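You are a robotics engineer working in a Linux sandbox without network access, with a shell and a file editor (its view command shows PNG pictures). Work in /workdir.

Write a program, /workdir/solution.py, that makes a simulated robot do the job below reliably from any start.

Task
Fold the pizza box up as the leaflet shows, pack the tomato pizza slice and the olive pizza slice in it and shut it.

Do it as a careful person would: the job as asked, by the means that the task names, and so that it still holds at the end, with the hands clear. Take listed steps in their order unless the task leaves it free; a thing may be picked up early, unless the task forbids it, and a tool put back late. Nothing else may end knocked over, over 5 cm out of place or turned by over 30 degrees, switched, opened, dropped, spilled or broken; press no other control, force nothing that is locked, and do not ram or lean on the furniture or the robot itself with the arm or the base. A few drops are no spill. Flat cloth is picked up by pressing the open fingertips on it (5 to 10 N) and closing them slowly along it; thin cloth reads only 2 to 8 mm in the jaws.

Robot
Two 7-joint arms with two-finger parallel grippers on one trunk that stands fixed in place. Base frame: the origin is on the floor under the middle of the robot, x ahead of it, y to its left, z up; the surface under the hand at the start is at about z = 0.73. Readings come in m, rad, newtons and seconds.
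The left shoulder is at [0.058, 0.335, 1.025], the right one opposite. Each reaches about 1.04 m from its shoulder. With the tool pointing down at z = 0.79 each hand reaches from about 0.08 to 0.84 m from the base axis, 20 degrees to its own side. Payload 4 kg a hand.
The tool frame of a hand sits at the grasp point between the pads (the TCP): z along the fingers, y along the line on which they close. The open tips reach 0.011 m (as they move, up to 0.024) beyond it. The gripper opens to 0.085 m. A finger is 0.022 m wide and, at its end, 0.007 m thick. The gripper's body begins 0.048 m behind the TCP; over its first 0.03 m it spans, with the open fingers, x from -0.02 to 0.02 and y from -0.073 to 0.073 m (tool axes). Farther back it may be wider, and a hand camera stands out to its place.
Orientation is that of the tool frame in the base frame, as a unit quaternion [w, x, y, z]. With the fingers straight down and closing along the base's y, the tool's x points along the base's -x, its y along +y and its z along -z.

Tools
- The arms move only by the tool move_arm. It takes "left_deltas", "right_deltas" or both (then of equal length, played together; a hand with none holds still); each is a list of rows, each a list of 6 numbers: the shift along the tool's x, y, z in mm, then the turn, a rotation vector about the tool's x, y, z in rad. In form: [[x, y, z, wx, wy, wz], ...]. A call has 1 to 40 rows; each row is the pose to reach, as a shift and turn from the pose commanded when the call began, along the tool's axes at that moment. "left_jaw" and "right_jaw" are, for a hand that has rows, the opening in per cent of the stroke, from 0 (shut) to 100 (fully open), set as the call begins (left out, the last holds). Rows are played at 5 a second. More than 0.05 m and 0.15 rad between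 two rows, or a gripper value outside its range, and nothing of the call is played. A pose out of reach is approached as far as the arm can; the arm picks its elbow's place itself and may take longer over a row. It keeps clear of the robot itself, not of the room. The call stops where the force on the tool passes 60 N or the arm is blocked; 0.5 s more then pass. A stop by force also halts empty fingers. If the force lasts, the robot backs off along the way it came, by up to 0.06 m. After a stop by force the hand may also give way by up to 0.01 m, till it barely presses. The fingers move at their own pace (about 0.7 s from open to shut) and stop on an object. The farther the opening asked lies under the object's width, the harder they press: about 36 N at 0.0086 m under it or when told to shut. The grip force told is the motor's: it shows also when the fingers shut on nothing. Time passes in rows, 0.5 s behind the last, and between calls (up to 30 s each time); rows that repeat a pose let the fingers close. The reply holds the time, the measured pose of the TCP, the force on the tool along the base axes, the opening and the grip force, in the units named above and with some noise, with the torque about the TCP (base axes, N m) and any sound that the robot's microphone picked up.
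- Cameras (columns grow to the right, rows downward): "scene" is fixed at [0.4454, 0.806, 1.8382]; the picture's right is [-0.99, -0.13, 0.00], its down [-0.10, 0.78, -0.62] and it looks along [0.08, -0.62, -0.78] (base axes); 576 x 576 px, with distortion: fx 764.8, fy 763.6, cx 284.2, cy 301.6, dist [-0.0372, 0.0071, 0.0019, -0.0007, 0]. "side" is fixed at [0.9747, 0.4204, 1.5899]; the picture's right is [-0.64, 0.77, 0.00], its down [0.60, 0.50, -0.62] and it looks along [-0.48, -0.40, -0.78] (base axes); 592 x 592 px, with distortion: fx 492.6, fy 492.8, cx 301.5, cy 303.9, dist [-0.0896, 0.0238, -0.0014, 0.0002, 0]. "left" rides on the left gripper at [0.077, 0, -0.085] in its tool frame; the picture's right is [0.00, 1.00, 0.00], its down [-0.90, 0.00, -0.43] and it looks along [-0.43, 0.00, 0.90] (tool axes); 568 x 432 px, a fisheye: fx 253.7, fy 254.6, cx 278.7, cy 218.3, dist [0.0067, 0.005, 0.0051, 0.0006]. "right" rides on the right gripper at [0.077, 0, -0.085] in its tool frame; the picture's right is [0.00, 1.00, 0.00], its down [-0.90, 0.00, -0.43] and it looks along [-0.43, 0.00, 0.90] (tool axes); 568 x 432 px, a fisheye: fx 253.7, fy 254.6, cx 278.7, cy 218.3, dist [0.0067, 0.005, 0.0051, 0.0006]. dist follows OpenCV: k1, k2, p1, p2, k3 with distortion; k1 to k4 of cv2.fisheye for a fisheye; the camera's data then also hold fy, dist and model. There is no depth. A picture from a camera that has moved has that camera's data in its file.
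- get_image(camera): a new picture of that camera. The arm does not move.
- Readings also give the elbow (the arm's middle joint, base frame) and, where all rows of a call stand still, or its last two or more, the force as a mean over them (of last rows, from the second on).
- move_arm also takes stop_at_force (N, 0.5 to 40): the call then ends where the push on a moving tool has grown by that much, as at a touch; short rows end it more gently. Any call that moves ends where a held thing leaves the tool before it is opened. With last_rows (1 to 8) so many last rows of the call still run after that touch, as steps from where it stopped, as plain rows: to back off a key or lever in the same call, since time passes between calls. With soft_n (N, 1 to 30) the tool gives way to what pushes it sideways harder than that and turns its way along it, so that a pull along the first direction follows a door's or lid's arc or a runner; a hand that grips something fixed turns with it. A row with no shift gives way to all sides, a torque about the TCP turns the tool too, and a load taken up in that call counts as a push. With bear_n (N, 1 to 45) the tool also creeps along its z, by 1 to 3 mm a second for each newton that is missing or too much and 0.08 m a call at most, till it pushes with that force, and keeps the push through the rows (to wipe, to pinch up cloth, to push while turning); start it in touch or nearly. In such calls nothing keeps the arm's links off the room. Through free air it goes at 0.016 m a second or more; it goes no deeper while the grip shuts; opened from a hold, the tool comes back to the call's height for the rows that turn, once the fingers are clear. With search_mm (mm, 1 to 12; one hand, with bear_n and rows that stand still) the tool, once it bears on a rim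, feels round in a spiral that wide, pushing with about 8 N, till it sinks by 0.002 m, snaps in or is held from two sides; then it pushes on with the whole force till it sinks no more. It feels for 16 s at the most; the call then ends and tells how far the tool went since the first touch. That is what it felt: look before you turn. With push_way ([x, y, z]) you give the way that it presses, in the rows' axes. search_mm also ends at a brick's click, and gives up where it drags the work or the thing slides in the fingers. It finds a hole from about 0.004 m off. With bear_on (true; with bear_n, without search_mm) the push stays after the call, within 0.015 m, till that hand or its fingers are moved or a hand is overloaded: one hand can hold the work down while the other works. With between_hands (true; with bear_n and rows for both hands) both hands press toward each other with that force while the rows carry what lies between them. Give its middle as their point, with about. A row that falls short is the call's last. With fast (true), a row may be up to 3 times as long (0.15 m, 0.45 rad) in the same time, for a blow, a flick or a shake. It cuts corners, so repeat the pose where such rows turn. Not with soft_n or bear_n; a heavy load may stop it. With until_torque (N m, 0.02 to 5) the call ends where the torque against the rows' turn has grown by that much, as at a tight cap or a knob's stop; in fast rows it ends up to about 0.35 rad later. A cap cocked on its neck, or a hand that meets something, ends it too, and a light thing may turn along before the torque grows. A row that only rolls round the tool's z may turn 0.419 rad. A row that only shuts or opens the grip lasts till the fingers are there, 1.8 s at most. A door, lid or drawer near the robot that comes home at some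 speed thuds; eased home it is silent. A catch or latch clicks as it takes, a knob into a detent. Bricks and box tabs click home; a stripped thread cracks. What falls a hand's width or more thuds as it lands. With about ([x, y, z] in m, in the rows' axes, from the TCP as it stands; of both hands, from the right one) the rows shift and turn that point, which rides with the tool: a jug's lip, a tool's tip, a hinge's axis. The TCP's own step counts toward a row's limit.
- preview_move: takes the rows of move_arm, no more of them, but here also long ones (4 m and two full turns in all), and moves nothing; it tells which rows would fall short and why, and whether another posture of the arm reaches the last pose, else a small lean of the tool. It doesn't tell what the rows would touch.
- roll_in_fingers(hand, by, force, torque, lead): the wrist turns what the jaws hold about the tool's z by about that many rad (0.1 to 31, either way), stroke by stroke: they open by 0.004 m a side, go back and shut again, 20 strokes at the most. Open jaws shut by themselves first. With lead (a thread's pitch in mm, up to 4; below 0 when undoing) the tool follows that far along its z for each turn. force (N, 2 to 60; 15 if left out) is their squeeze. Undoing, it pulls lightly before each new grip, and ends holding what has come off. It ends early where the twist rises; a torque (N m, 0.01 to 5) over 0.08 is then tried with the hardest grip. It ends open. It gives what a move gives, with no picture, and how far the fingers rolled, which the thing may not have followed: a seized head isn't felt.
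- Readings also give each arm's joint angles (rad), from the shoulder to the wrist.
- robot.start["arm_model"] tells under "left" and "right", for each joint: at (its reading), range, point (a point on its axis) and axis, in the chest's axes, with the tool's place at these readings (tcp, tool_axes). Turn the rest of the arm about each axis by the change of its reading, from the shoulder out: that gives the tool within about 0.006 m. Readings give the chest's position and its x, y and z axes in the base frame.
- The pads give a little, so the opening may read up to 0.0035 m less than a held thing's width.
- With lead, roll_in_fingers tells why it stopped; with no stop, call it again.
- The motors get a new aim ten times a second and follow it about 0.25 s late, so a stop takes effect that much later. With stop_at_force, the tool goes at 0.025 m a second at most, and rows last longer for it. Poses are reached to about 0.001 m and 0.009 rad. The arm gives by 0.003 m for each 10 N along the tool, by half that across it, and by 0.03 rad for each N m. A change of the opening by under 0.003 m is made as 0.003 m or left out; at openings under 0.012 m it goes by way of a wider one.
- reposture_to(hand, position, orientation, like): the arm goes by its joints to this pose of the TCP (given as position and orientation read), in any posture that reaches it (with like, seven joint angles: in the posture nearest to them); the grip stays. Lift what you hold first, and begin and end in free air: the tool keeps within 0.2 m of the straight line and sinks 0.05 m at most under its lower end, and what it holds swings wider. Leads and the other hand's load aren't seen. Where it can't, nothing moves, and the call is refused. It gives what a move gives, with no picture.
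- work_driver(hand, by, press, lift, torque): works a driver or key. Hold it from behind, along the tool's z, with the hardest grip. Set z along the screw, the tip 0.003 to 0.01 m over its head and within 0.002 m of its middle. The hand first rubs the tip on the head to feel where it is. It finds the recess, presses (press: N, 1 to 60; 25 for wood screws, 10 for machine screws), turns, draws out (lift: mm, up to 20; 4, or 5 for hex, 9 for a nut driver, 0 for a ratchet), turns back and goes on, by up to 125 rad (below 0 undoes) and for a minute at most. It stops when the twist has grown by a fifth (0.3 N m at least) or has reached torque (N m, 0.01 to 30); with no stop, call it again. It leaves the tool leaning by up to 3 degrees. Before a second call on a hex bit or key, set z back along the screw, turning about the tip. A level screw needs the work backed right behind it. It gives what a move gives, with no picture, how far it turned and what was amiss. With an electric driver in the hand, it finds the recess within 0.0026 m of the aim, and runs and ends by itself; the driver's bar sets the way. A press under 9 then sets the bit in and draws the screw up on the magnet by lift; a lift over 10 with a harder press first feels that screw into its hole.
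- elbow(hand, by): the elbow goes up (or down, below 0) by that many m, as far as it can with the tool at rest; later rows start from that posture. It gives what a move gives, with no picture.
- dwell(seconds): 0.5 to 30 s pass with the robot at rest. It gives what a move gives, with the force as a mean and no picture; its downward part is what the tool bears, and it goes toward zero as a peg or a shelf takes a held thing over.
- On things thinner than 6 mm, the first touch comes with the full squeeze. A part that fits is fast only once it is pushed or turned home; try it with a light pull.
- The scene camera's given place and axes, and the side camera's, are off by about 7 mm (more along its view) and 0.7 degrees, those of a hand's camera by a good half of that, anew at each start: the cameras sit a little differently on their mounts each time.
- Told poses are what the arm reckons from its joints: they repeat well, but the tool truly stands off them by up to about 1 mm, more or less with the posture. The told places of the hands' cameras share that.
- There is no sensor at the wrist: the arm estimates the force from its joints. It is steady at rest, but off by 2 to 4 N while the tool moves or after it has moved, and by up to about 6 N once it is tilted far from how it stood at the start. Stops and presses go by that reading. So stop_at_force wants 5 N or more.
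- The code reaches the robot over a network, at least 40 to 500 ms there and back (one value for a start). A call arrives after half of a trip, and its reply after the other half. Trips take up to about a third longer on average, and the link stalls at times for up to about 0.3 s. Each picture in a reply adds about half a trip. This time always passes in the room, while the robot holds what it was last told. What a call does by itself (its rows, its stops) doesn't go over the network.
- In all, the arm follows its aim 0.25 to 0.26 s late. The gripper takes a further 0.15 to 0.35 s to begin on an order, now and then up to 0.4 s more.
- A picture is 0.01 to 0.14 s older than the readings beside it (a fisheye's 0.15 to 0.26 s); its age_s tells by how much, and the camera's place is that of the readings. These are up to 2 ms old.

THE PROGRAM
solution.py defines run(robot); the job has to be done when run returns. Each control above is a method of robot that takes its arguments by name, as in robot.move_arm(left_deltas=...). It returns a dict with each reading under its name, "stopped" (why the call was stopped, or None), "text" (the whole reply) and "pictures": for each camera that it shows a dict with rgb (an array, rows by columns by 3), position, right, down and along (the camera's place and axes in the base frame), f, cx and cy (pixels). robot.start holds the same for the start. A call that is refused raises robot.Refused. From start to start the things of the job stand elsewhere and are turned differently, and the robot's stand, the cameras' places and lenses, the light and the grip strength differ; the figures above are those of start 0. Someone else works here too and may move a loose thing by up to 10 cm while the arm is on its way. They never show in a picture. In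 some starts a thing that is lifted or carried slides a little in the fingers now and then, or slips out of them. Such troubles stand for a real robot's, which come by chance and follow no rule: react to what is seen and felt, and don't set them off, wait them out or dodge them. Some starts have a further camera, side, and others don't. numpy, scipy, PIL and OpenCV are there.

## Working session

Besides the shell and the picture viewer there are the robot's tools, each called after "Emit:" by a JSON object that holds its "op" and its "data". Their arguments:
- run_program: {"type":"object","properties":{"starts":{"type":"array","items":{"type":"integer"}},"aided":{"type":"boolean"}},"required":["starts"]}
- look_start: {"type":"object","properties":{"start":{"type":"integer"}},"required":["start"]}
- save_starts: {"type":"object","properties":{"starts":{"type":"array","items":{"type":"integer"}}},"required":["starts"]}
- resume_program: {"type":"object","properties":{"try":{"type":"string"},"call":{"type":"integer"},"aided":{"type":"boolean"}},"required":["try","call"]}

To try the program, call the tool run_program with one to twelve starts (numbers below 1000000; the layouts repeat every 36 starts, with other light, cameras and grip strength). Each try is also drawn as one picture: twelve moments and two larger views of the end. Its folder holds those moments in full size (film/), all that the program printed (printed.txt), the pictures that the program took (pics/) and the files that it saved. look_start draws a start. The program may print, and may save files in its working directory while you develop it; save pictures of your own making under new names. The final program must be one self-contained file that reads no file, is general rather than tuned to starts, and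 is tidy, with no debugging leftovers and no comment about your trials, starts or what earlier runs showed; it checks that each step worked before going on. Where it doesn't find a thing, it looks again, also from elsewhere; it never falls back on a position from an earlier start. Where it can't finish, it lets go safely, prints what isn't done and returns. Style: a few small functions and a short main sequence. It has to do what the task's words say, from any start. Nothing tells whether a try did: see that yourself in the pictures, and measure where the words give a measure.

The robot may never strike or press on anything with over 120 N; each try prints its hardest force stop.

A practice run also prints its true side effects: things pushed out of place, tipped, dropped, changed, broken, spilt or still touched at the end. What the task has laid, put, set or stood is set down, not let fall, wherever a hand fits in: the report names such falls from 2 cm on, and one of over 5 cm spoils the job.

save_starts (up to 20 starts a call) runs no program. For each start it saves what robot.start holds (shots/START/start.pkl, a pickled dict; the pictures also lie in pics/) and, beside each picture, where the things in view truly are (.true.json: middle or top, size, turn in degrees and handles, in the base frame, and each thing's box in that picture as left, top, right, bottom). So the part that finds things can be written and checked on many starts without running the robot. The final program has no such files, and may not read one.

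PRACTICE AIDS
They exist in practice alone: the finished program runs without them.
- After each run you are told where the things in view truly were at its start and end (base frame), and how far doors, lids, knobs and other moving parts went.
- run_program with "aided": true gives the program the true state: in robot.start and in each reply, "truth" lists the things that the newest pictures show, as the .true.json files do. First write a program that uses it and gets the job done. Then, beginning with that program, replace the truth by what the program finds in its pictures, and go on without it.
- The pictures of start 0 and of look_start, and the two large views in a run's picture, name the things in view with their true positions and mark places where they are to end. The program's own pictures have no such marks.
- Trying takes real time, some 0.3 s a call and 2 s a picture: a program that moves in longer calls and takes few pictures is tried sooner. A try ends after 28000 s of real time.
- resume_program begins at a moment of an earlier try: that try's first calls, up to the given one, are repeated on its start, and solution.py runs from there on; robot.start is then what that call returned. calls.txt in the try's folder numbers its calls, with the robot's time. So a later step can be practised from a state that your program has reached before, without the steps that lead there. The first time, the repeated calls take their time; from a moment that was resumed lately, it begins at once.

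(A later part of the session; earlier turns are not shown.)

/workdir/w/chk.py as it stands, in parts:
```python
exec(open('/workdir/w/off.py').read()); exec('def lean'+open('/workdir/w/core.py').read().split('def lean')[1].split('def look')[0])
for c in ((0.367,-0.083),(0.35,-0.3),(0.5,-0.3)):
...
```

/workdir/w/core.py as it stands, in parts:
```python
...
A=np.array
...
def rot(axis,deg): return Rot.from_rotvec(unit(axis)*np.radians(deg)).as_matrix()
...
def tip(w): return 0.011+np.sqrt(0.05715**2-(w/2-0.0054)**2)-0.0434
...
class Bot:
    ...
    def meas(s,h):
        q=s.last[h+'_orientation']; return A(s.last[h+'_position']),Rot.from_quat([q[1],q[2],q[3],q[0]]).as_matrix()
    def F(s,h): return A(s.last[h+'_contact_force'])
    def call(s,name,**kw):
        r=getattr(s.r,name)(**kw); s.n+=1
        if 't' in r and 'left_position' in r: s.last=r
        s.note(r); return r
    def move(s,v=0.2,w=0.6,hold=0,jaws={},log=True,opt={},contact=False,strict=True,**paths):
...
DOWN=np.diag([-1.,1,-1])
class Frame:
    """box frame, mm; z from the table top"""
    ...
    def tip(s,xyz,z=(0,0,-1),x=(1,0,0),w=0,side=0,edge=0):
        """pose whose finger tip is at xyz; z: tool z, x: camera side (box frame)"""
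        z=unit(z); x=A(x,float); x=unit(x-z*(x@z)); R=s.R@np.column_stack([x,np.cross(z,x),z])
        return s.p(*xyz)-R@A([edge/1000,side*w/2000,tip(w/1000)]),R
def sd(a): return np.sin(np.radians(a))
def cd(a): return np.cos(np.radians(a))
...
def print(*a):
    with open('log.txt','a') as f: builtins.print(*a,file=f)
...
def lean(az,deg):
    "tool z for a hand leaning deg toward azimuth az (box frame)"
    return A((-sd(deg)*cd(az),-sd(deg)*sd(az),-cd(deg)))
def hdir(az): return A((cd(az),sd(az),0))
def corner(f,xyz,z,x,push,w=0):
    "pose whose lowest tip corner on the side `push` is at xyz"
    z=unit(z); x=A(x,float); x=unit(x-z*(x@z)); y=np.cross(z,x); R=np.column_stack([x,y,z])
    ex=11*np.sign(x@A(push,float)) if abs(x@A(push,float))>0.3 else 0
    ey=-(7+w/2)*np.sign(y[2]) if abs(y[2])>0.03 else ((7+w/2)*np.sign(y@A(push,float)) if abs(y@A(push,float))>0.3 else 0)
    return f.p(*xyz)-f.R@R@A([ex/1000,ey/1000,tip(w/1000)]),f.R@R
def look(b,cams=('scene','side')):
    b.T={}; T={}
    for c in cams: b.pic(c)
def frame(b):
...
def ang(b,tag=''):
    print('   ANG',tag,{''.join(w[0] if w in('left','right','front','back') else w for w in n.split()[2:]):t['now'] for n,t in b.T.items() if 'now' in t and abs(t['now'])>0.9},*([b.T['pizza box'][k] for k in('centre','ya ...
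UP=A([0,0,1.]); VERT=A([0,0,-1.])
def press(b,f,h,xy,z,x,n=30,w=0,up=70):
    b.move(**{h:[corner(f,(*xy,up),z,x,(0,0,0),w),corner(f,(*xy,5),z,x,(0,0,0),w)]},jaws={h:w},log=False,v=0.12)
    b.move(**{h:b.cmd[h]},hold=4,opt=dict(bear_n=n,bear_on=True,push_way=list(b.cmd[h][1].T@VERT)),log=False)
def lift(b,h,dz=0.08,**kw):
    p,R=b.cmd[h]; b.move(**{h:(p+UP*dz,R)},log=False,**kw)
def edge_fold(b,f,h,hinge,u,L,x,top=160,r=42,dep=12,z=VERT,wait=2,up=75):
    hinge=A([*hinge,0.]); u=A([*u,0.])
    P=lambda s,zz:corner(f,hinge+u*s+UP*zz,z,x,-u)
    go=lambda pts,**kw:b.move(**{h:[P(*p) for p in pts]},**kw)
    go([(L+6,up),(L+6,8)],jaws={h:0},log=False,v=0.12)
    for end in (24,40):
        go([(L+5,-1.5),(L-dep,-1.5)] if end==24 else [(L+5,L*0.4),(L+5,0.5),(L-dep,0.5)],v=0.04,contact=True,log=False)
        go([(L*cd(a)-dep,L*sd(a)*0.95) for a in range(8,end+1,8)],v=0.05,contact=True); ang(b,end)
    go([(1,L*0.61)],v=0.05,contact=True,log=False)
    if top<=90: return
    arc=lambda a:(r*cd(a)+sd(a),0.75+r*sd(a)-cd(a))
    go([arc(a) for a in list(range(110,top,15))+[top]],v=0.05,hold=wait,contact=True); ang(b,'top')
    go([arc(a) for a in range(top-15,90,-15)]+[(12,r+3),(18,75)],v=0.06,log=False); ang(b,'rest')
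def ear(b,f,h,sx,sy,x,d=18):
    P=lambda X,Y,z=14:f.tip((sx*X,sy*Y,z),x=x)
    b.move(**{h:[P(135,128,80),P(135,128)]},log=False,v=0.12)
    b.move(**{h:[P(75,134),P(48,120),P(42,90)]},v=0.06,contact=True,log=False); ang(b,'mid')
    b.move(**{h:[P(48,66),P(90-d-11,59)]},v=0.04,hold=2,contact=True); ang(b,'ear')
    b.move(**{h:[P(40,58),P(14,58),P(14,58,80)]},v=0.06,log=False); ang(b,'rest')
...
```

```bash
cd /workdir; cat >> w/core.py <<'E'
def twist(R):
    "swing vector and camera azimuth (deg) of a tool orientation"
    z=R[:,2]; ax=np.cross(VERT,z); n=np.linalg.norm(ax)
    sw=ax/n*np.arctan2(n,z@VERT) if n>1e-9 else ax
    x=Rot.from_rotvec(-sw).apply(R[:,0]); return sw,np.degrees(np.arctan2(x[1],x[0]))
def turn_path(h,a,c,n=6):
    lo={'right':-150,'left':150}[h]
    (s0,a0),(s1,a1)=twist(a[1]),twist(c[1]); a0=(a0-lo)%360+lo; a1=(a1-lo)%360+lo
    return [(a[0]+(c[0]-a[0])*t,Rot.from_rotvec(s0+(s1-s0)*t).as_matrix()@rot(UP,a0+(a1-a0)*t-180)@DOWN) for t in np.arange(1,n+1)/n]
def travel(b,**to):
    b.move(**{h:turn_path(h,b.cmd[h],p) for h,p in to.items()},log=False,w=0.7)
def drag(b,f,g,h,cam,n=8):
    x=hdir(cam)
    travel(b,**{h:f.tip((0,0,90),x=x,w=85)})
    press(b,f,h,(0,0),VERT,x,n,85,up=40)
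    p,R=b.cmd[h]; D=g.R@f.R.T
    b.move(**{h:(g.c+D@(p-f.c),D@R)},v=0.06,w=0.3,opt=dict(bear_n=n),hold=2)
    lift(b,h,0.1)
E
python3 - <<'E'
s=open('/workdir/w/core.py').read()
s=s.replace("def edge_fold(b,f,h,hinge,u,L,x,top=160,r=42,dep=12,z=VERT,wait=2,up=75):","def edge_fold(b,f,h,hinge,u,L,x,top=160,r=42,dep=12,z=VERT,waits=(2,),up=75):")
s=s.replace("""    go([arc(a) for a in list(range(110,top,15))+[top]],v=0.05,hold=wait,contact=True); ang(b,'top')
    go([arc(a) for a in range(top-15,90,-15)]+[(12,r+3),(18,75)],v=0.06,log=False); ang(b,'rest')""","""    for wait in waits:
        go([arc(a) for a in list(range(110,top,15))+[top]],v=0.05,contact=True); ang(b,'top')
        b.call('dwell',seconds=wait); ang(b,'held %g %s'%(wait,b.F(h)))
        go([arc(a) for a in range(top-15,90,-15)]+[(20,r)],v=0.06,log=False); ang(b,'rest')
    go([(22,75)],log=False)""")
s=s.replace("def ear(b,f,h,sx,sy,x,d=18):\n    P=lambda X,Y,z=14:f.tip((sx*X,sy*Y,z),x=x)","def ear(b,f,h,sx,sy,x,d=18,tilt=0,wait=1):\n    P=lambda X,Y,z=14:f.tip((sx*X,sy*Y,z),lean(90+90*sx,tilt*min(1,max(0,X-50)/60)),x=x)")
s=s.replace("P(135,128,80),P(135,128)","P(122,130,80),P(122,130)")
s=s.replace("v=0.04,hold=2,contact=True); ang(b,'ear')","v=0.04,contact=True); b.call('dwell',seconds=wait); ang(b,'ear')")
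open('/workdir/w/core.py','w').write(s)
E
cat > w/e4.py <<'E'
def main(b):
    look(b); f=frame(b)
    X=(-1,0,0)
    drag(b,f,Frame((0.39,-0.12),172),'right',-90); look(b); f=frame(b)
    drag(b,f,Frame((0.37,-0.11),180),'right',-90); look(b); f=frame(b)
    Y=-40
    for s,w,h,waits in ((1,'left','right',(0.5,2,5,10,20)),(-1,'right','left',(10,))):
        x=(-s,0,0); d=1 if h=='right' else -1
        travel(b,**{h:corner(f,(-25*s,Y+25*d,80),lean(90*d,45),x,(0,0,0)),w:f.tip((160*s,Y,130),x=x)})
        press(b,f,h,(-25*s,Y+25*d),lean(90*d,45),x)
        edge_fold(b,f,w,(91*s,Y),(s,0),52,x,top=152,waits=waits)
        print([b.last[k+'_joint angles'] for k in (w,h)],b.last['right_elbow'])
        lift(b,w,0.08); lift(b,h,0.08); look(b); f=frame(b)
        travel(b,left=f.tip((0,-170,160),x=X),right=f.tip((0,130,160),x=X))
    print('CALL',b.n)
    press(b,f,'left',(0,-50),lean(-90,35),X,20)
    for s,wait in ((1,1),(-1,6)): ear(b,f,'right',s,1,X,tilt=12*(s>0),wait=wait)
    lift(b,'left',0.1); look(b); f=frame(b)
    b.move(left=f.tip((0,-150,120),x=X),right=corner(f,(0,50,100),lean(90,30),X,(0,0,0)),log=False)
    press(b,f,'right',(0,50),lean(90,30),X,20)
    for s,wait in ((1,1),(-1,6)): ear(b,f,'left',s,-1,X,d=14,wait=wait)
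    lift(b,'right',0.1)
    print('CALL',b.n)
E
cat w/core.py w/e4.py > solution.py; python3 -c "
exec(open('solution.py').read())
R=rot([1,0,0],30)@rot(UP,20)@DOWN; print(twist(R),twist(DOWN)); print(turn_path('right',(UP,DOWN),(UP,R))[-1][1]-R)"
```

```text
(no output)
```

Emit:
{"op": "run_program", "data": {"starts": [4], "aided": true}}

```text
start 4: the program ran to its end; ended at 235 s after 95 calls; force stops 0; side effects: none; picture: runs/017_start4/film.png
truly, at the start (base frame, m): pizza box middle [0.367, -0.083, 0.731], turned 180.0 degrees; tomato pizza slice middle [0.317, 0.289, 0.75], turned 62.0 degrees; pizza box inside top [0.367, -0.084, 0.732], turned 180.0 degrees; olive pizza slice middle [0.394, 0.251, 0.75], turned 67.0 degrees; serving board middle [0.355, 0.27, 0.736], turned -26.0 degrees; bottle pump middle [0.501, 0.57, 0.796], turned 0.0 degrees; pizza box left side middle [0.484, -0.084, 0.731], turned to 0.0 degrees (shut 90.0, open 0.0); pizza box left front ear middle [0.485, 0.038, 0.731], turned to -0.0 degrees (shut 90.0, open 0.0); pizza box left back ear middle [0.483, -0.204, 0.731], turned to 0.0 degrees (shut 90.0, open 0.0); pizza box front wall middle [0.368, 0.038, 0.731], turned to -0.0 degrees (shut 90.0, open 0.0); pizza box back wall middle [0.366, -0.204, 0.731], turned to -0.0 degrees (shut 90.0, open 0.0); pizza box leaflet middle [0.732, -0.117, 0.863], turned -72.0 degrees; pizza box wall top middle [0.368, 0.066, 0.731], turned to -0.0 degrees (shut 90.0, open 0.0); pizza box inner wall middle [0.369, 0.094, 0.731], turned to -0.0 degrees (shut 90.0, open 0.0); pizza box right side middle [0.25, -0.082, 0.731], turned to 0.0 degrees (shut 90.0, open 0.0); palm brush middle [0.58, 0.575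, 0.774], turned 90.0 degrees
truly, at the end (base frame, m): pizza box middle [0.375, -0.111, 0.731], turned 175.0 degrees; tomato pizza slice middle [0.317, 0.289, 0.75], turned 62.0 degrees; pizza box inside top [0.375, -0.112, 0.732], turned 175.0 degrees; olive pizza slice middle [0.394, 0.251, 0.75], turned 67.0 degrees; pizza box left front ear middle [0.449, -0.026, 0.761], turned to 92.5 degrees (shut 90.0, open 0.0); pizza box left back ear middle [0.435, -0.207, 0.761], turned to 93.0 degrees (shut 90.0, open 0.0); pizza box front wall middle [0.386, 0.01, 0.731], turned to 0.1 degrees (shut 90.0, open 0.0); pizza box left side middle [0.47, -0.119, 0.757], turned to 80.7 degrees (shut 90.0, open 0.0); pizza box back wall middle [0.365, -0.231, 0.731], turned to 0.0 degrees (shut 90.0, open 0.0); pizza box wall top middle [0.388, 0.038, 0.731], turned to 0.1 degrees (shut 90.0, open 0.0); pizza box inner wall middle [0.39, 0.066, 0.731], turned to 0.0 degrees (shut 90.0, open 0.0); pizza box right side middle [0.259, -0.101, 0.731], turned to 0.1 degrees (shut 90.0, open 0.0); pizza box right back ear middle [0.249, -0.22, 0.731], turned to 0.2 degrees (shut 90.0, open 0.0); pizza box right front ear middle [0.269, 0.02, 0.731], turned to 0.1 degrees (shut 90.0, open 0.0); pizza box lid middle [0.355, -0.347, 0.731], turned to -0.0 degrees (shut 90.0, open 0.0); pizza box left lid wing middle [0.462, -0.361, 0.731], turned to 0.1 degrees (shut 90.0, open 0.0)
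truly, parts that move: pizza box left side turns from 90 (shut) to 0 (open) degrees: 0 at the start, 0 to 147.8 on the way, 80.7 at the end; pizza box left front ear turns from 90 (shut) to 0 (open) degrees: -0 at the start, -24.5 to 156.8 on the way, 92.5 at the end; pizza box left back ear turns from 90 (shut) to 0 (open) degrees: 0 at the start, -24.4 to 158.1 on the way, 93 at the end; pizza box front wall turns from 90 (shut) to 0 (open) degrees: -0 at the start, -0 to 0.3 on the way, 0.1 at the end; pizza box back wall turns from 90 (shut) to 0 (open) degrees: -0 at the start, -0 to 0.1 on the way, 0 at the end; pizza box wall top turns from 90 (shut) to 0 (open) degrees: -0 at the start, -0 to 0.1 on the way, 0.1 at the end; pizza box inner wall turns from 90 (shut) to 0 (open) degrees: -0 at the start, -0 to 0.1 on the way, 0 at the end; pizza box right side turns from 90 (shut) to 0 (open) degrees: 0 at the start, 0 to 0.2 on the way, 0.1 at the end
```

```bash
cd /workdir; d=$(ls -d runs/* | tail -1); cat $d/log.txt
```

```text
   FRAME 0.3672 -0.0830 179.5 n=5
6 t10 right [ 0.3903 -0.1196  0.7426] err [-0.1  0.7  0.1] 0.005 F [-3.6  3.3  5.4] w 0.0856  
   FRAME 0.3828 -0.1088 176.1 n=5
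13 t20 right [ 0.3702 -0.1107  0.7423] err [ 0.6 -0.5 -0.6] 0.005 F [ 0.8 -0.6  8.1] w 0.0856  
   FRAME 0.3770 -0.1096 177.1 n=5
22 t36 left [ 0.2419 -0.0626  0.7745] err [ 0.2 -0.  -0.1] 0.003 F [-0.5  1.7  0.7] w 0.0  
   ANG 24 {} [0.38, -0.109, 0.731] 177.0 0
24 t41 left [ 0.249  -0.0632  0.787 ] err [-0.4 -0.2  0.8] 0.001 F [-1.5  0.9 -1.1] w 0.0  
   ANG 40 {} [0.38, -0.109, 0.731] 177.0 0
26 t44 left [ 0.3135 -0.0666  0.7763] err [-0.2 -0.3  0.5] 0.003 F [0.8 0.4 0.6] w 0.0  
   ANG top {} [0.38, -0.109, 0.731] 177.0 0
   ANG held 0.5 [0.9 0.7 0.6] {} [0.38, -0.109, 0.731] 177.0 0
   ANG rest {} [0.38, -0.109, 0.731] 177.0 0
29 t50 left [ 0.3136 -0.0659  0.7754] err [-0.1  0.4 -0.4] 0.003 F [-1.7 -0.2  0.6] w 0.0  
   ANG top {} [0.38, -0.108, 0.731] 177.0 0
   ANG held 2 [-1.5 -0.3  0.6] {} [0.38, -0.108, 0.731] 177.0 0
   ANG rest {} [0.38, -0.108, 0.731] 177.0 0
32 t58 left [ 0.3134 -0.0661  0.7757] err [-0.3  0.2 -0.1] 0.003 F [-0.5  1.3  0.5] w 0.0  
   ANG top {} [0.38, -0.108, 0.731] 177.0 0
   ANG held 5 [-0.3  1.1  0.3] {} [0.38, -0.108, 0.731] 177.0 0
   ANG rest {} [0.38, -0.108, 0.731] 177.0 0
35 t68 left [ 0.3138 -0.0659  0.7753] err [ 0.1  0.4 -0.5] 0.003 F [-1.1  0.4  0. ] w 0.0  
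   ANG top {} [0.38, -0.108, 0.731] 177.0 0
   ANG held 10 [-1.1  0.4  0. ] {} [0.38, -0.108, 0.731] 177.0 0
   ANG rest {} [0.38, -0.108, 0.731] 177.0 0
38 t84 left [ 0.3138 -0.0661  0.7757] err [ 0.1  0.2 -0.1] 0.004 F [-1.  -0.1  0.6] w 0.0  
   ANG top {} [0.38, -0.108, 0.731] 177.0 0
   ANG held 20 [-1.2 -0.1  0.7] {} [0.38, -0.108, 0.731] 177.0 0
   ANG rest {} [0.38, -0.108, 0.731] 177.0 0
[[0.796, 0.641, -0.463, 1.826, 0.394, 0.768, -1.417], [-0.506, 1.101, -0.719, 2.22, -1.607, 0.166, 1.679]] [0.383, -0.5172, 1.219]
   FRAME 0.3790 -0.1088 176.9 n=5
52 t128 right [ 0.5277 -0.08    0.7768] err [ 9.2 -3.8  2.2] 0.024 F [11.6 -2.   2.4] w 0.0  
   ANG 24 {'lside': 26.1} [0.378, -0.11, 0.731] 177.0 0
54 t133 right [ 0.5155 -0.078   0.7868] err [ 4.7 -2.2  0.6] 0.013 F [ 6.1 -1.6  2.7] w 0.0  
   ANG 40 {'lside': 49.8} [0.377, -0.111, 0.731] 177.0 0
56 t136 right [ 0.4498 -0.0732  0.7789] err [ 3.4 -0.8  3.1] 0.010 F [ 3.4 -1.6  9.1] w 0.0  
   ANG top {'lside': 144.1, 'lfear': -9.4, 'lbear': -9.4} [0.377, -0.111, 0.731] 177.0 0
   ANG held 10 [ 2.4 -1.1  6.6] {'lside': 147.8, 'lfear': -24.5, 'lbear': -24.4} [0.377, -0.111, 0.731] 177.0 0
   ANG rest {'lside': 87.8, 'lfear': -10.3, 'lbear': -10.4} [0.377, -0.111, 0.731] 177.0 0
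[[0.405, 0.728, -0.187, 1.564, 0.171, 0.869, 2.431], [0.098, 0.99, -0.443, 2.192, 1.091, -0.457, 1.805]] [0.318, -0.2249, 1.34]
   FRAME 0.3774 -0.1106 176.6 n=5
CALL 64
   ANG mid {'lfear': -10.3, 'lside': 87.8, 'lbear': -10.3} [0.378, -0.111, 0.731] 176.0 0
69 t171 right [ 0.3147 -0.1665  0.7681] err [ 0.8 -0.6 -0.4] 0.012 F [ 0.2 -0.4  0.8] w 0.0  
   ANG ear {'lfear': -10.3, 'lside': 87.8, 'lbear': -10.3} [0.378, -0.111, 0.731] 176.0 0
   ANG rest {'lfear': -10.3, 'lside': 87.8, 'lbear': -10.3} [0.378, -0.111, 0.731] 176.0 0
   ANG mid {'lfear': -10.3, 'lside': 91.2, 'lbear': 114.3} [0.375, -0.11, 0.731] 175.0 0
74 t184 right [ 0.4346 -0.1741  0.768 ] err [-0.2 -1.  -0.5] 0.011 F [-2.2  0.6  1.9] w 0.0  
   ANG ear {'lfear': -10.3, 'lside': 82.7, 'lbear': 157.7} [0.375, -0.111, 0.731] 175.0 0
   ANG rest {'lfear': -10.3, 'lside': 82.7, 'lbear': 93.1} [0.375, -0.111, 0.731] 175.0 0
   resync left [ 0.  -1.5 -8.6] 0.010
   FRAME 0.3752 -0.1106 175.2 n=5
   ANG mid {'lbear': 93.1, 'lside': 82.7, 'lfear': -10.3} [0.375, -0.111, 0.731] 175.0 0
85 t210 left [ 0.3153 -0.0458  0.7691] err [-0.1  0.6  0.6] 0.002 F [-0.5  2.1 -0.7] w 0.0  
   ANG ear {'lbear': 93.0, 'lside': 82.7, 'lfear': -10.3} [0.375, -0.111, 0.731] 175.0 0
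   ANG rest {'lbear': 93.0, 'lside': 82.7, 'lfear': -10.3} [0.375, -0.11, 0.731] 175.0 0
   ANG mid {'lbear': 93.0, 'lside': 90.5, 'lfear': 111.5} [0.376, -0.11, 0.731] 175.0 0
90 t222 left [ 0.445  -0.0569  0.7684] err [ 0.1  0.3 -0.1] 0.002 F [-0.8  0.6 -0.2] w 0.0  
   ANG ear {'lbear': 93.0, 'lside': 80.7, 'lfear': 156.7} [0.376, -0.11, 0.731] 175.0 0
   ANG rest {'lbear': 93.0, 'lside': 80.7, 'lfear': 92.5} [0.376, -0.11, 0.731] 175.0 0
   resync right [-0.1  0.4 -7.1] 0.011
CALL 93
   ANG end {'lfear': 92.5, 'lbear': 93.0, 'lside': 80.7} [0.375, -0.111, 0.731] 175.0 0
```

```bash
cd /workdir; sed -n 15,24p runs/017_start4/calls.txt; cat > w/e5.py <<'E'
def main(b):
    look(b); f=frame(b); h='left'; s=1; Y=-40; X=(-1,0,0)
    nm='pizza box right side'; u=A([s,0,0.])
    for dep,z0,v,steps in ((12,-1.5,0.04,0),(12,-1.5,0.04,1),(12,-3,0.04,0),(12,-3,0.04,1),(9,-1.5,0.04,0),(9,-3,0.04,0),(12,-4.5,0.04,0),(15,-3,0.04,0),(12,-1.5,0.015,0),(12,-3,0.015,0)):
        f=frame(b)
        P=lambda r,zz:corner(f,u*(91+r)+UP*zz+A([0,Y,0]),VERT,X,-u)
        go=lambda pts,**kw:b.move(**{h:[P(*p) for p in pts]},log=False,**kw)
        def st(tag):
            p,R=b.meas(h); t=p+R@A([11*np.sign(R[:,0]@f.R@-u),0,tip(0)*1000])/1000; q=f.R.T@(t-f.c)*1000
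            a=b.T[nm]['now']; sh=(f.R.T@(A(b.T[nm]['pivot'])-f.c))[0]*1000*s-91
            print('  %s x %.1f z %.1f tilt %s ang %.1f cardz %.1f shift %.1f F %s'%(tag,q[0]*s-143,q[2],np.degrees(f.R.T@R[:,2])[:2].round(1),a,52*sd(a),sh,b.F(h)))
        print('T',dep,z0,v,steps)
        go([(58,25),(58,6)],v=0.12); go([(57,z0)],v=0.04,contact=True); st('down')
        for d in ((4,8,dep) if steps else (dep,)): go([(52-d,z0)],v=v,contact=True); st('push')
        for a in ((1.5,3,6,11) if steps else (11,)): go([(52*cd(a)-dep,52*sd(a))],v=0.05,contact=True); st('lift')
        go([(58,10)],v=0.03,contact=True)
        go([(58,20),(25,20),(25,-1)],v=0.15,hold=1,contact=True); go([(25,25)])
E
cat w/core.py w/e5.py > solution.py
```

```text
15 21.3 s get_image
16 21.8 s get_image
17 27.6 s move_arm
18 29.2 s move_arm
19 31.0 s move_arm
20 33.0 s move_arm
21 34.9 s move_arm
22 36.3 s move_arm
23 39.0 s move_arm
24 40.8 s move_arm
```

Emit:
{"op": "resume_program", "data": {"try": "017_start4", "call": 19, "aided": true}}

```text
start 4: the program ran to its end; ended at 141 s after 84 calls; force stops 0; side effects: pizza box is still touched; picture: runs/018_start4/film.png
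truly, at the start (base frame, m): pizza box middle [0.367, -0.083, 0.731], turned 180.0 degrees; tomato pizza slice middle [0.317, 0.289, 0.75], turned 62.0 degrees; pizza box inside top [0.367, -0.084, 0.732], turned 180.0 degrees; olive pizza slice middle [0.394, 0.251, 0.75], turned 67.0 degrees; serving board middle [0.355, 0.27, 0.736], turned -26.0 degrees; bottle pump middle [0.501, 0.57, 0.796], turned 0.0 degrees; pizza box left side middle [0.484, -0.084, 0.731], turned to 0.0 degrees (shut 90.0, open 0.0); pizza box left front ear middle [0.485, 0.038, 0.731], turned to -0.0 degrees (shut 90.0, open 0.0); pizza box left back ear middle [0.483, -0.204, 0.731], turned to 0.0 degrees (shut 90.0, open 0.0); pizza box front wall middle [0.368, 0.038, 0.731], turned to -0.0 degrees (shut 90.0, open 0.0); pizza box back wall middle [0.366, -0.204, 0.731], turned to -0.0 degrees (shut 90.0, open 0.0); pizza box leaflet middle [0.732, -0.117, 0.863], turned -72.0 degrees; pizza box wall top middle [0.368, 0.066, 0.731], turned to -0.0 degrees (shut 90.0, open 0.0); pizza box inner wall middle [0.369, 0.094, 0.731], turned to -0.0 degrees (shut 90.0, open 0.0); pizza box right side middle [0.25, -0.082, 0.731], turned to 0.0 degrees (shut 90.0, open 0.0); palm brush middle [0.58, 0.575, 0.774], turned 90.0 degrees
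truly, at the end (base frame, m): pizza box middle [0.377, -0.108, 0.731], turned 177.0 degrees; tomato pizza slice middle [0.317, 0.289, 0.75], turned 62.0 degrees; pizza box inside top [0.377, -0.109, 0.732], turned 177.0 degrees; olive pizza slice middle [0.394, 0.251, 0.75], turned 67.0 degrees; pizza box right side middle [0.26, -0.103, 0.731], turned to 0.2 degrees (shut 90.0, open 0.0); pizza box right front ear middle [0.266, 0.019, 0.731], turned to -0.0 degrees (shut 90.0, open 0.0); pizza box left side middle [0.494, -0.114, 0.731], turned to 0.1 degrees (shut 90.0, open 0.0); pizza box front wall middle [0.383, 0.012, 0.731], turned to 0.0 degrees (shut 90.0, open 0.0); pizza box back wall middle [0.371, -0.229, 0.731], turned to 0.1 degrees (shut 90.0, open 0.0); pizza box wall top middle [0.384, 0.041, 0.731], turned to -0.0 degrees (shut 90.0, open 0.0); pizza box left front ear middle [0.5, 0.008, 0.731], turned to 0.0 degrees (shut 90.0, open 0.0); pizza box left back ear middle [0.488, -0.234, 0.731], turned to 0.2 degrees (shut 90.0, open 0.0); pizza box right back ear middle [0.255, -0.223, 0.731], turned to 0.1 degrees (shut 90.0, open 0.0); pizza box inner wall middle [0.386, 0.069, 0.731], turned to -0.0 degrees (shut 90.0, open 0.0); pizza box lid middle [0.366, -0.346, 0.731], turned to -0.1 degrees (shut 90.0, open 0.0); pizza box left lid wing middle [0.474, -0.355, 0.731], turned to 0.0 degrees (shut 90.0, open 0.0)
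truly, parts that move: pizza box left side turns from 90 (shut) to 0 (open) degrees: 0 at the start, 0 to 0.1 on the way, 0.1 at the end; pizza box left front ear turns from 90 (shut) to 0 (open) degrees: -0 at the start, -0 to -0 on the way, 0 at the end; pizza box left back ear turns from 90 (shut) to 0 (open) degrees: 0 at the start, 0 to 0.2 on the way, 0.2 at the end; pizza box front wall turns from 90 (shut) to 0 (open) degrees: -0 at the start, -0 to -0 on the way, 0 at the end; pizza box back wall turns from 90 (shut) to 0 (open) degrees: -0 at the start, -0 to 0.1 on the way, 0.1 at the end; pizza box wall top turns from 90 (shut) to 0 (open) degrees: -0 at the start, -0 to -0 on the way, -0 at the end; pizza box inner wall turns from 90 (shut) to 0 (open) degrees: -0 at the start, -0 to -0 on the way, -0 at the end; pizza box right side turns from 90 (shut) to 0 (open) degrees: 0 at the start, 0 to 0.2 on the way, 0.2 at the end
```

```bash
cd /workdir; d=$(ls -d runs/* | tail -1); grep -v FRAME $d/log.txt
```

```text
T 12 -1.5 0.04 0
  down x 5.1 z -1.8 tilt [0.1 0.1] ang 0.2 cardz 0.2 shift 0.3 F [ 0.6 -0.6  0.2]
  push x -12.6 z -1.3 tilt [0.1 0.1] ang 0.2 cardz 0.2 shift 0.3 F [-0.6 -0.2  0.6]
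  lift x -13.9 z 10.4 tilt [-0.   0.1] ang 0.2 cardz 0.2 shift 0.3 F [-1.   0.8 -1. ]
T 12 -1.5 0.04 1
  down x 4.0 z -1.7 tilt [0.1 0.1] ang 0.2 cardz 0.2 shift 0.3 F [0.9 1.1 0.6]
  push x -4.6 z -1.2 tilt [0.1 0.1] ang 0.2 cardz 0.2 shift 0.3 F [-0.6  0.3  0.4]
  push x -8.1 z -1.1 tilt [0.1 0.1] ang 0.2 cardz 0.2 shift 0.3 F [-0.9  0.4  0.3]
  push x -12.4 z -1.2 tilt [0.1 0.1] ang 0.2 cardz 0.2 shift 0.3 F [-1.   0.7  0.9]
  lift x -12.8 z 1.9 tilt [-0.   0.1] ang 0.2 cardz 0.2 shift 0.3 F [ 0.4  0.5 -0.8]
  lift x -12.2 z 2.8 tilt [-0.   0.1] ang 0.2 cardz 0.2 shift 0.3 F [ 0.6 -0.1 -0.5]
  lift x -12.7 z 5.7 tilt [-0.   0.1] ang 0.2 cardz 0.2 shift 0.3 F [ 0.5  0.2 -0.3]
  lift x -14.2 z 10.0 tilt [-0.   0.1] ang 0.2 cardz 0.2 shift 0.3 F [0.2 0.2 0.1]
T 12 -3 0.04 0
  down x 4.6 z -3.0 tilt [-0.1 -0.2] ang 0.2 cardz 0.2 shift 0.3 F [-0.2  1.5  1.2]
  push x -13.3 z -2.5 tilt [-0.1 -0.2] ang 0.2 cardz 0.2 shift 0.3 F [-1.   0.   0.5]
  lift x -13.9 z 10.3 tilt [-0.2 -0.1] ang 0.2 cardz 0.2 shift 0.3 F [0.6 0.6 0.8]
T 12 -3 0.04 1
  down x 4.2 z -3.0 tilt [-0.1 -0.2] ang 0.2 cardz 0.2 shift 0.3 F [ 0.4  0.4 -0.4]
  push x -4.4 z -2.6 tilt [-0.1 -0.2] ang 0.2 cardz 0.2 shift 0.3 F [-0.2  1.6  0.3]
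  push x -8.5 z -2.9 tilt [-0.1 -0.2] ang 0.2 cardz 0.2 shift 0.3 F [-0.5  1.2  1.5]
  push x -12.3 z -2.6 tilt [-0.1 -0.1] ang 0.2 cardz 0.2 shift 0.3 F [-1.1  0.4  0.9]
  lift x -12.8 z 1.5 tilt [-0.2 -0.1] ang 0.2 cardz 0.2 shift 0.3 F [-1.2  0.7  0.3]
  lift x -13.1 z 2.4 tilt [-0.1 -0.2] ang 0.2 cardz 0.2 shift 0.3 F [-0.9  1.1  0.3]
  lift x -13.2 z 5.6 tilt [-0.2 -0.2] ang 0.2 cardz 0.2 shift 0.3 F [-0.5  1.5  0. ]
  lift x -13.4 z 10.2 tilt [-0.1 -0.2] ang 0.2 cardz 0.2 shift 0.3 F [-1.1  1.3  0.1]
T 9 -1.5 0.04 0
  down x 4.7 z -1.3 tilt [-0.1 -0.2] ang 0.2 cardz 0.2 shift 0.3 F [-0.6  1.2  1.5]
  push x -9.9 z -1.6 tilt [-0.1 -0.2] ang 0.2 cardz 0.2 shift 0.3 F [-0.9  1.5 -0.3]
  lift x -10.5 z 10.1 tilt [-0.1 -0.2] ang 0.2 cardz 0.2 shift 0.3 F [-0.4  1.1 -0.8]
T 9 -3 0.04 0
  down x 4.7 z -2.6 tilt [-0.1 -0.2] ang 0.2 cardz 0.2 shift 0.3 F [-0.3  0.9  0.8]
  push x -9.6 z -2.1 tilt [-0.1 -0.2] ang 0.2 cardz 0.2 shift 0.3 F [-1.3 -0.2 -1.6]
  lift x -11.0 z 10.1 tilt [-0.2 -0.1] ang 0.2 cardz 0.2 shift 0.3 F [-1.1  1.1  0.2]
T 12 -4.5 0.04 0
  down x 4.6 z -4.1 tilt [-0.1 -0.2] ang 0.2 cardz 0.2 shift 0.3 F [-0.1  0.7  1.4]
  push x -12.6 z -4.0 tilt [-0.1 -0.2] ang 0.2 cardz 0.2 shift 0.3 F [-0.5  1.1  1.7]
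  lift x -13.5 z 10.1 tilt [-0.2 -0.1] ang 0.2 cardz 0.2 shift 0.3 F [-0.5 -0.1  0. ]
T 15 -3 0.04 0
  down x 4.3 z -2.7 tilt [-0.2 -0.2] ang 0.2 cardz 0.2 shift 0.3 F [-1.7  2.   1.6]
  push x -15.6 z -2.6 tilt [-0.1 -0.1] ang 0.2 cardz 0.2 shift 0.3 F [-1.8 -0.6  0.9]
  lift x -16.6 z 10.7 tilt [-0.2 -0.1] ang 0.2 cardz 0.2 shift 0.3 F [-0.7  1.3  0.6]
T 12 -1.5 0.015 0
  down x 4.0 z -1.4 tilt [-0.1 -0.2] ang 0.2 cardz 0.2 shift 0.3 F [-1.1  0.6  0.9]
  push x -13.0 z -0.8 tilt [-0.1 -0.1] ang 0.2 cardz 0.2 shift 0.3 F [-1.1  2.8  0.1]
  lift x -14.0 z 10.7 tilt [-0.2 -0.1] ang 0.2 cardz 0.2 shift 0.3 F [-0.4  1.1  0.5]
T 12 -3 0.015 0
  down x 4.6 z -3.3 tilt [-0.1 -0.2] ang 0.2 cardz 0.2 shift 0.3 F [-0.4  1.5  1. ]
  push x -12.8 z -2.7 tilt [-0.1 -0.2] ang 0.2 cardz 0.2 shift 0.3 F [-1.7  0.7  0.3]
  lift x -14.2 z 10.2 tilt [-0.2 -0.1] ang 0.2 cardz 0.2 shift 0.3 F [-1.7  1.6 -0.6]
   ANG end {} [0.377, -0.108, 0.731] 177.0 0
```

```bash
cd /workdir; sed -i "s/go(\[(58,25),(58,6)\],v=0.12)/go([(58,25),(58,6)],v=0.12,jaws={h:0},hold=2)/" w/e5.py; cat w/core.py w/e5.py > solution.py
```

```text
(no output)
```

Emit:
{"op": "resume_program", "data": {"try": "017_start4", "call": 19, "aided": true}}

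```text
start 4: the program ran to its end; ended at 119 s after 67 calls; force stops 1, the hardest at 60 N; side effects: pizza box is still touched; picture: runs/019_start4/film.png
truly, at the start (base frame, m): pizza box middle [0.367, -0.083, 0.731], turned 180.0 degrees; tomato pizza slice middle [0.317, 0.289, 0.75], turned 62.0 degrees; pizza box inside top [0.367, -0.084, 0.732], turned 180.0 degrees; olive pizza slice middle [0.394, 0.251, 0.75], turned 67.0 degrees; serving board middle [0.355, 0.27, 0.736], turned -26.0 degrees; bottle pump middle [0.501, 0.57, 0.796], turned 0.0 degrees; pizza box left side middle [0.484, -0.084, 0.731], turned to 0.0 degrees (shut 90.0, open 0.0); pizza box left front ear middle [0.485, 0.038, 0.731], turned to -0.0 degrees (shut 90.0, open 0.0); pizza box left back ear middle [0.483, -0.204, 0.731], turned to 0.0 degrees (shut 90.0, open 0.0); pizza box front wall middle [0.368, 0.038, 0.731], turned to -0.0 degrees (shut 90.0, open 0.0); pizza box back wall middle [0.366, -0.204, 0.731], turned to -0.0 degrees (shut 90.0, open 0.0); pizza box leaflet middle [0.732, -0.117, 0.863], turned -72.0 degrees; pizza box wall top middle [0.368, 0.066, 0.731], turned to -0.0 degrees (shut 90.0, open 0.0); pizza box inner wall middle [0.369, 0.094, 0.731], turned to -0.0 degrees (shut 90.0, open 0.0); pizza box right side middle [0.25, -0.082, 0.731], turned to 0.0 degrees (shut 90.0, open 0.0); palm brush middle [0.58, 0.575, 0.774], turned 90.0 degrees
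truly, at the end (base frame, m): pizza box middle [0.39, -0.108, 0.731], turned 174.0 degrees; tomato pizza slice middle [0.317, 0.289, 0.75], turned 62.0 degrees; pizza box inside top [0.39, -0.109, 0.732], turned 174.0 degrees; olive pizza slice middle [0.394, 0.251, 0.75], turned 67.0 degrees; pizza box right side middle [0.274, -0.095, 0.731], turned to 0.0 degrees (shut 90.0, open 0.0); pizza box right front ear middle [0.288, 0.026, 0.732], turned to 1.1 degrees (shut 90.0, open 0.0); pizza box left side middle [0.507, -0.121, 0.731], turned to 0.4 degrees (shut 90.0, open 0.0); pizza box front wall middle [0.404, 0.012, 0.731], turned to 0.4 degrees (shut 90.0, open 0.0); pizza box back wall middle [0.377, -0.228, 0.731], turned to 0.0 degrees (shut 90.0, open 0.0); pizza box wall top middle [0.407, 0.04, 0.731], turned to -0.1 degrees (shut 90.0, open 0.0); pizza box left front ear middle [0.52, 0.0, 0.731], turned to 0.4 degrees (shut 90.0, open 0.0); pizza box left back ear middle [0.493, -0.24, 0.731], turned to 0.6 degrees (shut 90.0, open 0.0); pizza box right back ear middle [0.261, -0.214, 0.732], turned to 1.3 degrees (shut 90.0, open 0.0); pizza box inner wall middle [0.41, 0.068, 0.732], turned to -0.0 degrees (shut 90.0, open 0.0); pizza box lid middle [0.364, -0.344, 0.731], turned to -0.0 degrees (shut 90.0, open 0.0); pizza box left lid wing middle [0.471, -0.36, 0.731], turned to 0.0 degrees (shut 90.0, open 0.0)
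truly, parts that move: pizza box left side turns from 90 (shut) to 0 (open) degrees: 0 at the start, 0 to 0.4 on the way, 0.4 at the end; pizza box left front ear turns from 90 (shut) to 0 (open) degrees: -0 at the start, -0 to 0.5 on the way, 0.4 at the end; pizza box left back ear turns from 90 (shut) to 0 (open) degrees: 0 at the start, 0 to 0.6 on the way, 0.6 at the end; pizza box front wall turns from 90 (shut) to 0 (open) degrees: -0 at the start, -0 to 0.6 on the way, 0.4 at the end; pizza box back wall turns from 90 (shut) to 0 (open) degrees: -0 at the start, -0 to 0.1 on the way, 0 at the end; pizza box wall top turns from 90 (shut) to 0 (open) degrees: -0 at the start, -0.1 to -0 on the way, -0.1 at the end; pizza box inner wall turns from 90 (shut) to 0 (open) degrees: -0 at the start, -0 to -0 on the way, -0 at the end; pizza box right side turns from 90 (shut) to 0 (open) degrees: 0 at the start, 0 to 10.7 on the way, 0 at the end
```

```bash
cd /workdir; d=$(ls -d runs/* | tail -1); grep -v FRAME $d/log.txt
```

```text
T 12 -1.5 0.04 0
  down x 4.4 z -0.7 tilt [ 0.  -0.1] ang 0.2 cardz 0.2 shift 0.3 F [0.9 1.4 2.1]
  push x -2.5 z -0.6 tilt [ 1.  -0.3] ang 0.0 cardz 0.0 shift -1.6 F [-16.1   2.6   6.5]
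  lift x -13.4 z 9.7 tilt [ 0.  -0.1] ang 1.4 cardz 1.3 shift -4.6 F [-1.1  1.  -0.6]
T 12 -1.5 0.04 1
  down x 4.6 z -0.8 tilt [ 0.  -0.2] ang 0.0 cardz 0.0 shift 0.6 F [-2.2  2.4  2.1]
  push x -0.1 z -0.7 tilt [ 0.3 -0.1] ang 0.0 cardz 0.0 shift 0.6 F [-8.   0.7  2.7]
  push x -0.1 z -0.6 tilt [ 0.8 -0.2] ang 0.0 cardz 0.0 shift 0.6 F [-13.5   2.1   4.8]
  push x -0.3 z -0.5 tilt [ 1.2 -0.3] ang 0.0 cardz 0.0 shift -0.4 F [-19.4   3.2   5.8]
  lift x -3.9 z -0.5 tilt [ 1.  -0.5] ang 0.1 cardz 0.1 shift -3.4 F [-14.8   3.   -0.4]
  lift x -3.9 z 1.3 tilt [ 1.  -0.4] ang 1.6 cardz 1.5 shift -3.4 F [-13.7   3.4  -0.4]
  lift x -4.2 z 3.2 tilt [ 1.  -0.4] ang 4.3 cardz 3.9 shift -3.4 F [-13.    2.4  -1.1]
  lift x -4.9 z 8.1 tilt [ 1.2 -0.4] ang 9.6 cardz 8.7 shift -3.4 F [-13.2   2.7  -0.3]
T 12 -3 0.04 0
  down x 3.9 z -0.8 tilt [-0.1 -0.1] ang 0.0 cardz 0.0 shift -0.2 F [-1.1  1.   7.1]
  push x -0.1 z -0.8 tilt [ 1.2 -0.2] ang 0.0 cardz 0.0 shift -0.2 F [-18.3   1.2   9. ]
  lift x -13.6 z 9.7 tilt [ 0.  -0.1] ang 1.2 cardz 1.1 shift -1.1 F [-0.2  2.1 -0.4]
T 12 -3 0.04 1
  down x 4.4 z -0.8 tilt [ 0.  -0.2] ang 0.0 cardz 0.0 shift 0.3 F [0.  4.2 6.5]
  push x -0.1 z -0.7 tilt [ 0.3 -0.1] ang 0.0 cardz 0.0 shift 0.3 F [-6.5  2.3  7.5]
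  push x -0.1 z -0.7 tilt [ 0.7 -0.1] ang 0.0 cardz 0.0 shift 0.3 F [-12.    3.4   9.3]
  push x -0.3 z -0.7 tilt [ 1.  -0.2] ang 0.0 cardz 0.0 shift 0.3 F [-18.3   3.8   9.8]
  lift x -0.9 z -0.8 tilt [ 1.3 -0.2] ang 0.2 cardz 0.2 shift -0.6 F [-16.    2.5   1.1]
  lift x -1.3 z 0.7 tilt [ 1.2 -0.2] ang 1.6 cardz 1.5 shift -0.6 F [-15.6   2.2   0.3]
  lift x -1.4 z 3.4 tilt [ 1.3 -0.3] ang 4.3 cardz 3.9 shift -0.6 F [-16.6   2.    1.2]
  lift x -2.0 z 7.3 tilt [ 1.3 -0.3] ang 9.2 cardz 8.3 shift -0.6 F [-16.3   2.1   0.3]
T 9 -1.5 0.04 0
  down x 4.3 z -0.8 tilt [ 0.  -0.1] ang 0.0 cardz 0.0 shift 0.1 F [-0.9  1.3  2.4]
  push x -0.1 z -0.9 tilt [ 0.8 -0.1] ang 0.0 cardz 0.0 shift 0.1 F [-15.2   2.1   5.2]
  lift x -1.1 z 8.9 tilt [ 1.1 -0.1] ang 10.7 cardz 9.7 shift 0.1 F [-13.4   2.1   0.6]
T 9 -3 0.04 0
  down x 4.2 z -0.7 tilt [ 0.  -0.1] ang 0.0 cardz 0.0 shift 0.1 F [-0.3  1.7  5.8]
  push x -0.1 z -0.7 tilt [ 0.8 -0.1] ang -0.0 cardz -0.0 shift 0.1 F [-14.3   2.4   8.9]
  lift x -1.0 z 8.4 tilt [ 1.  -0.1] ang 10.2 cardz 9.2 shift 0.1 F [-15.4  -0.4   1.2]
T 12 -4.5 0.04 0
  down x 5.2 z -0.7 tilt [0. 0.] ang 0.0 cardz 0.0 shift -0.2 F [-2.3  1.8  8.2]
  push x -0.2 z -0.8 tilt [ 1.  -0.2] ang 0.0 cardz 0.0 shift -0.2 F [-19.8   4.6  13.7]
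  lift x -1.7 z 8.5 tilt [ 1.3 -0.2] ang 10.3 cardz 9.3 shift -0.2 F [-17.1   1.9   1.1]
T 15 -3 0.04 0
  down x 4.1 z -0.7 tilt [-0.1 -0.1] ang 0.0 cardz 0.0 shift -0.0 F [-0.5  2.3  6.7]
  push x -0.3 z -0.8 tilt [ 1.4 -0.3] ang 0.0 cardz 0.0 shift -0.0 F [-23.8   3.9  11.4]
   BAD left [-11.1   1.7  -9.7] 0.03521250175546788 t: 117.8
left_position: [0.2416, -0.0531, 0.7547]
left_orientation: [-0.005, 0.999, -0.05, -0.016]
left_contact_force: [-0.9, -0.4, 1.2]
left_moment: [-0.07, -0.12, 0.32]
left_gripper_width: 0.0
left_grasp_force: 26.2
left_joint angles: [0.827, 0.78, -0.417, 1.897, 0.49, 0.59, -1.456]
left_elbow: [0.2641, 0.117, 1.325]
right_position: [0.4073, -0.1056, 0.7545]
right_orientation: [-0.395, 0.918, -0
HALT
   ANG end {'rfear': 1.1, 'rbear': 1.3} [0.39, -0.108, 0.731] 174.0 0
```

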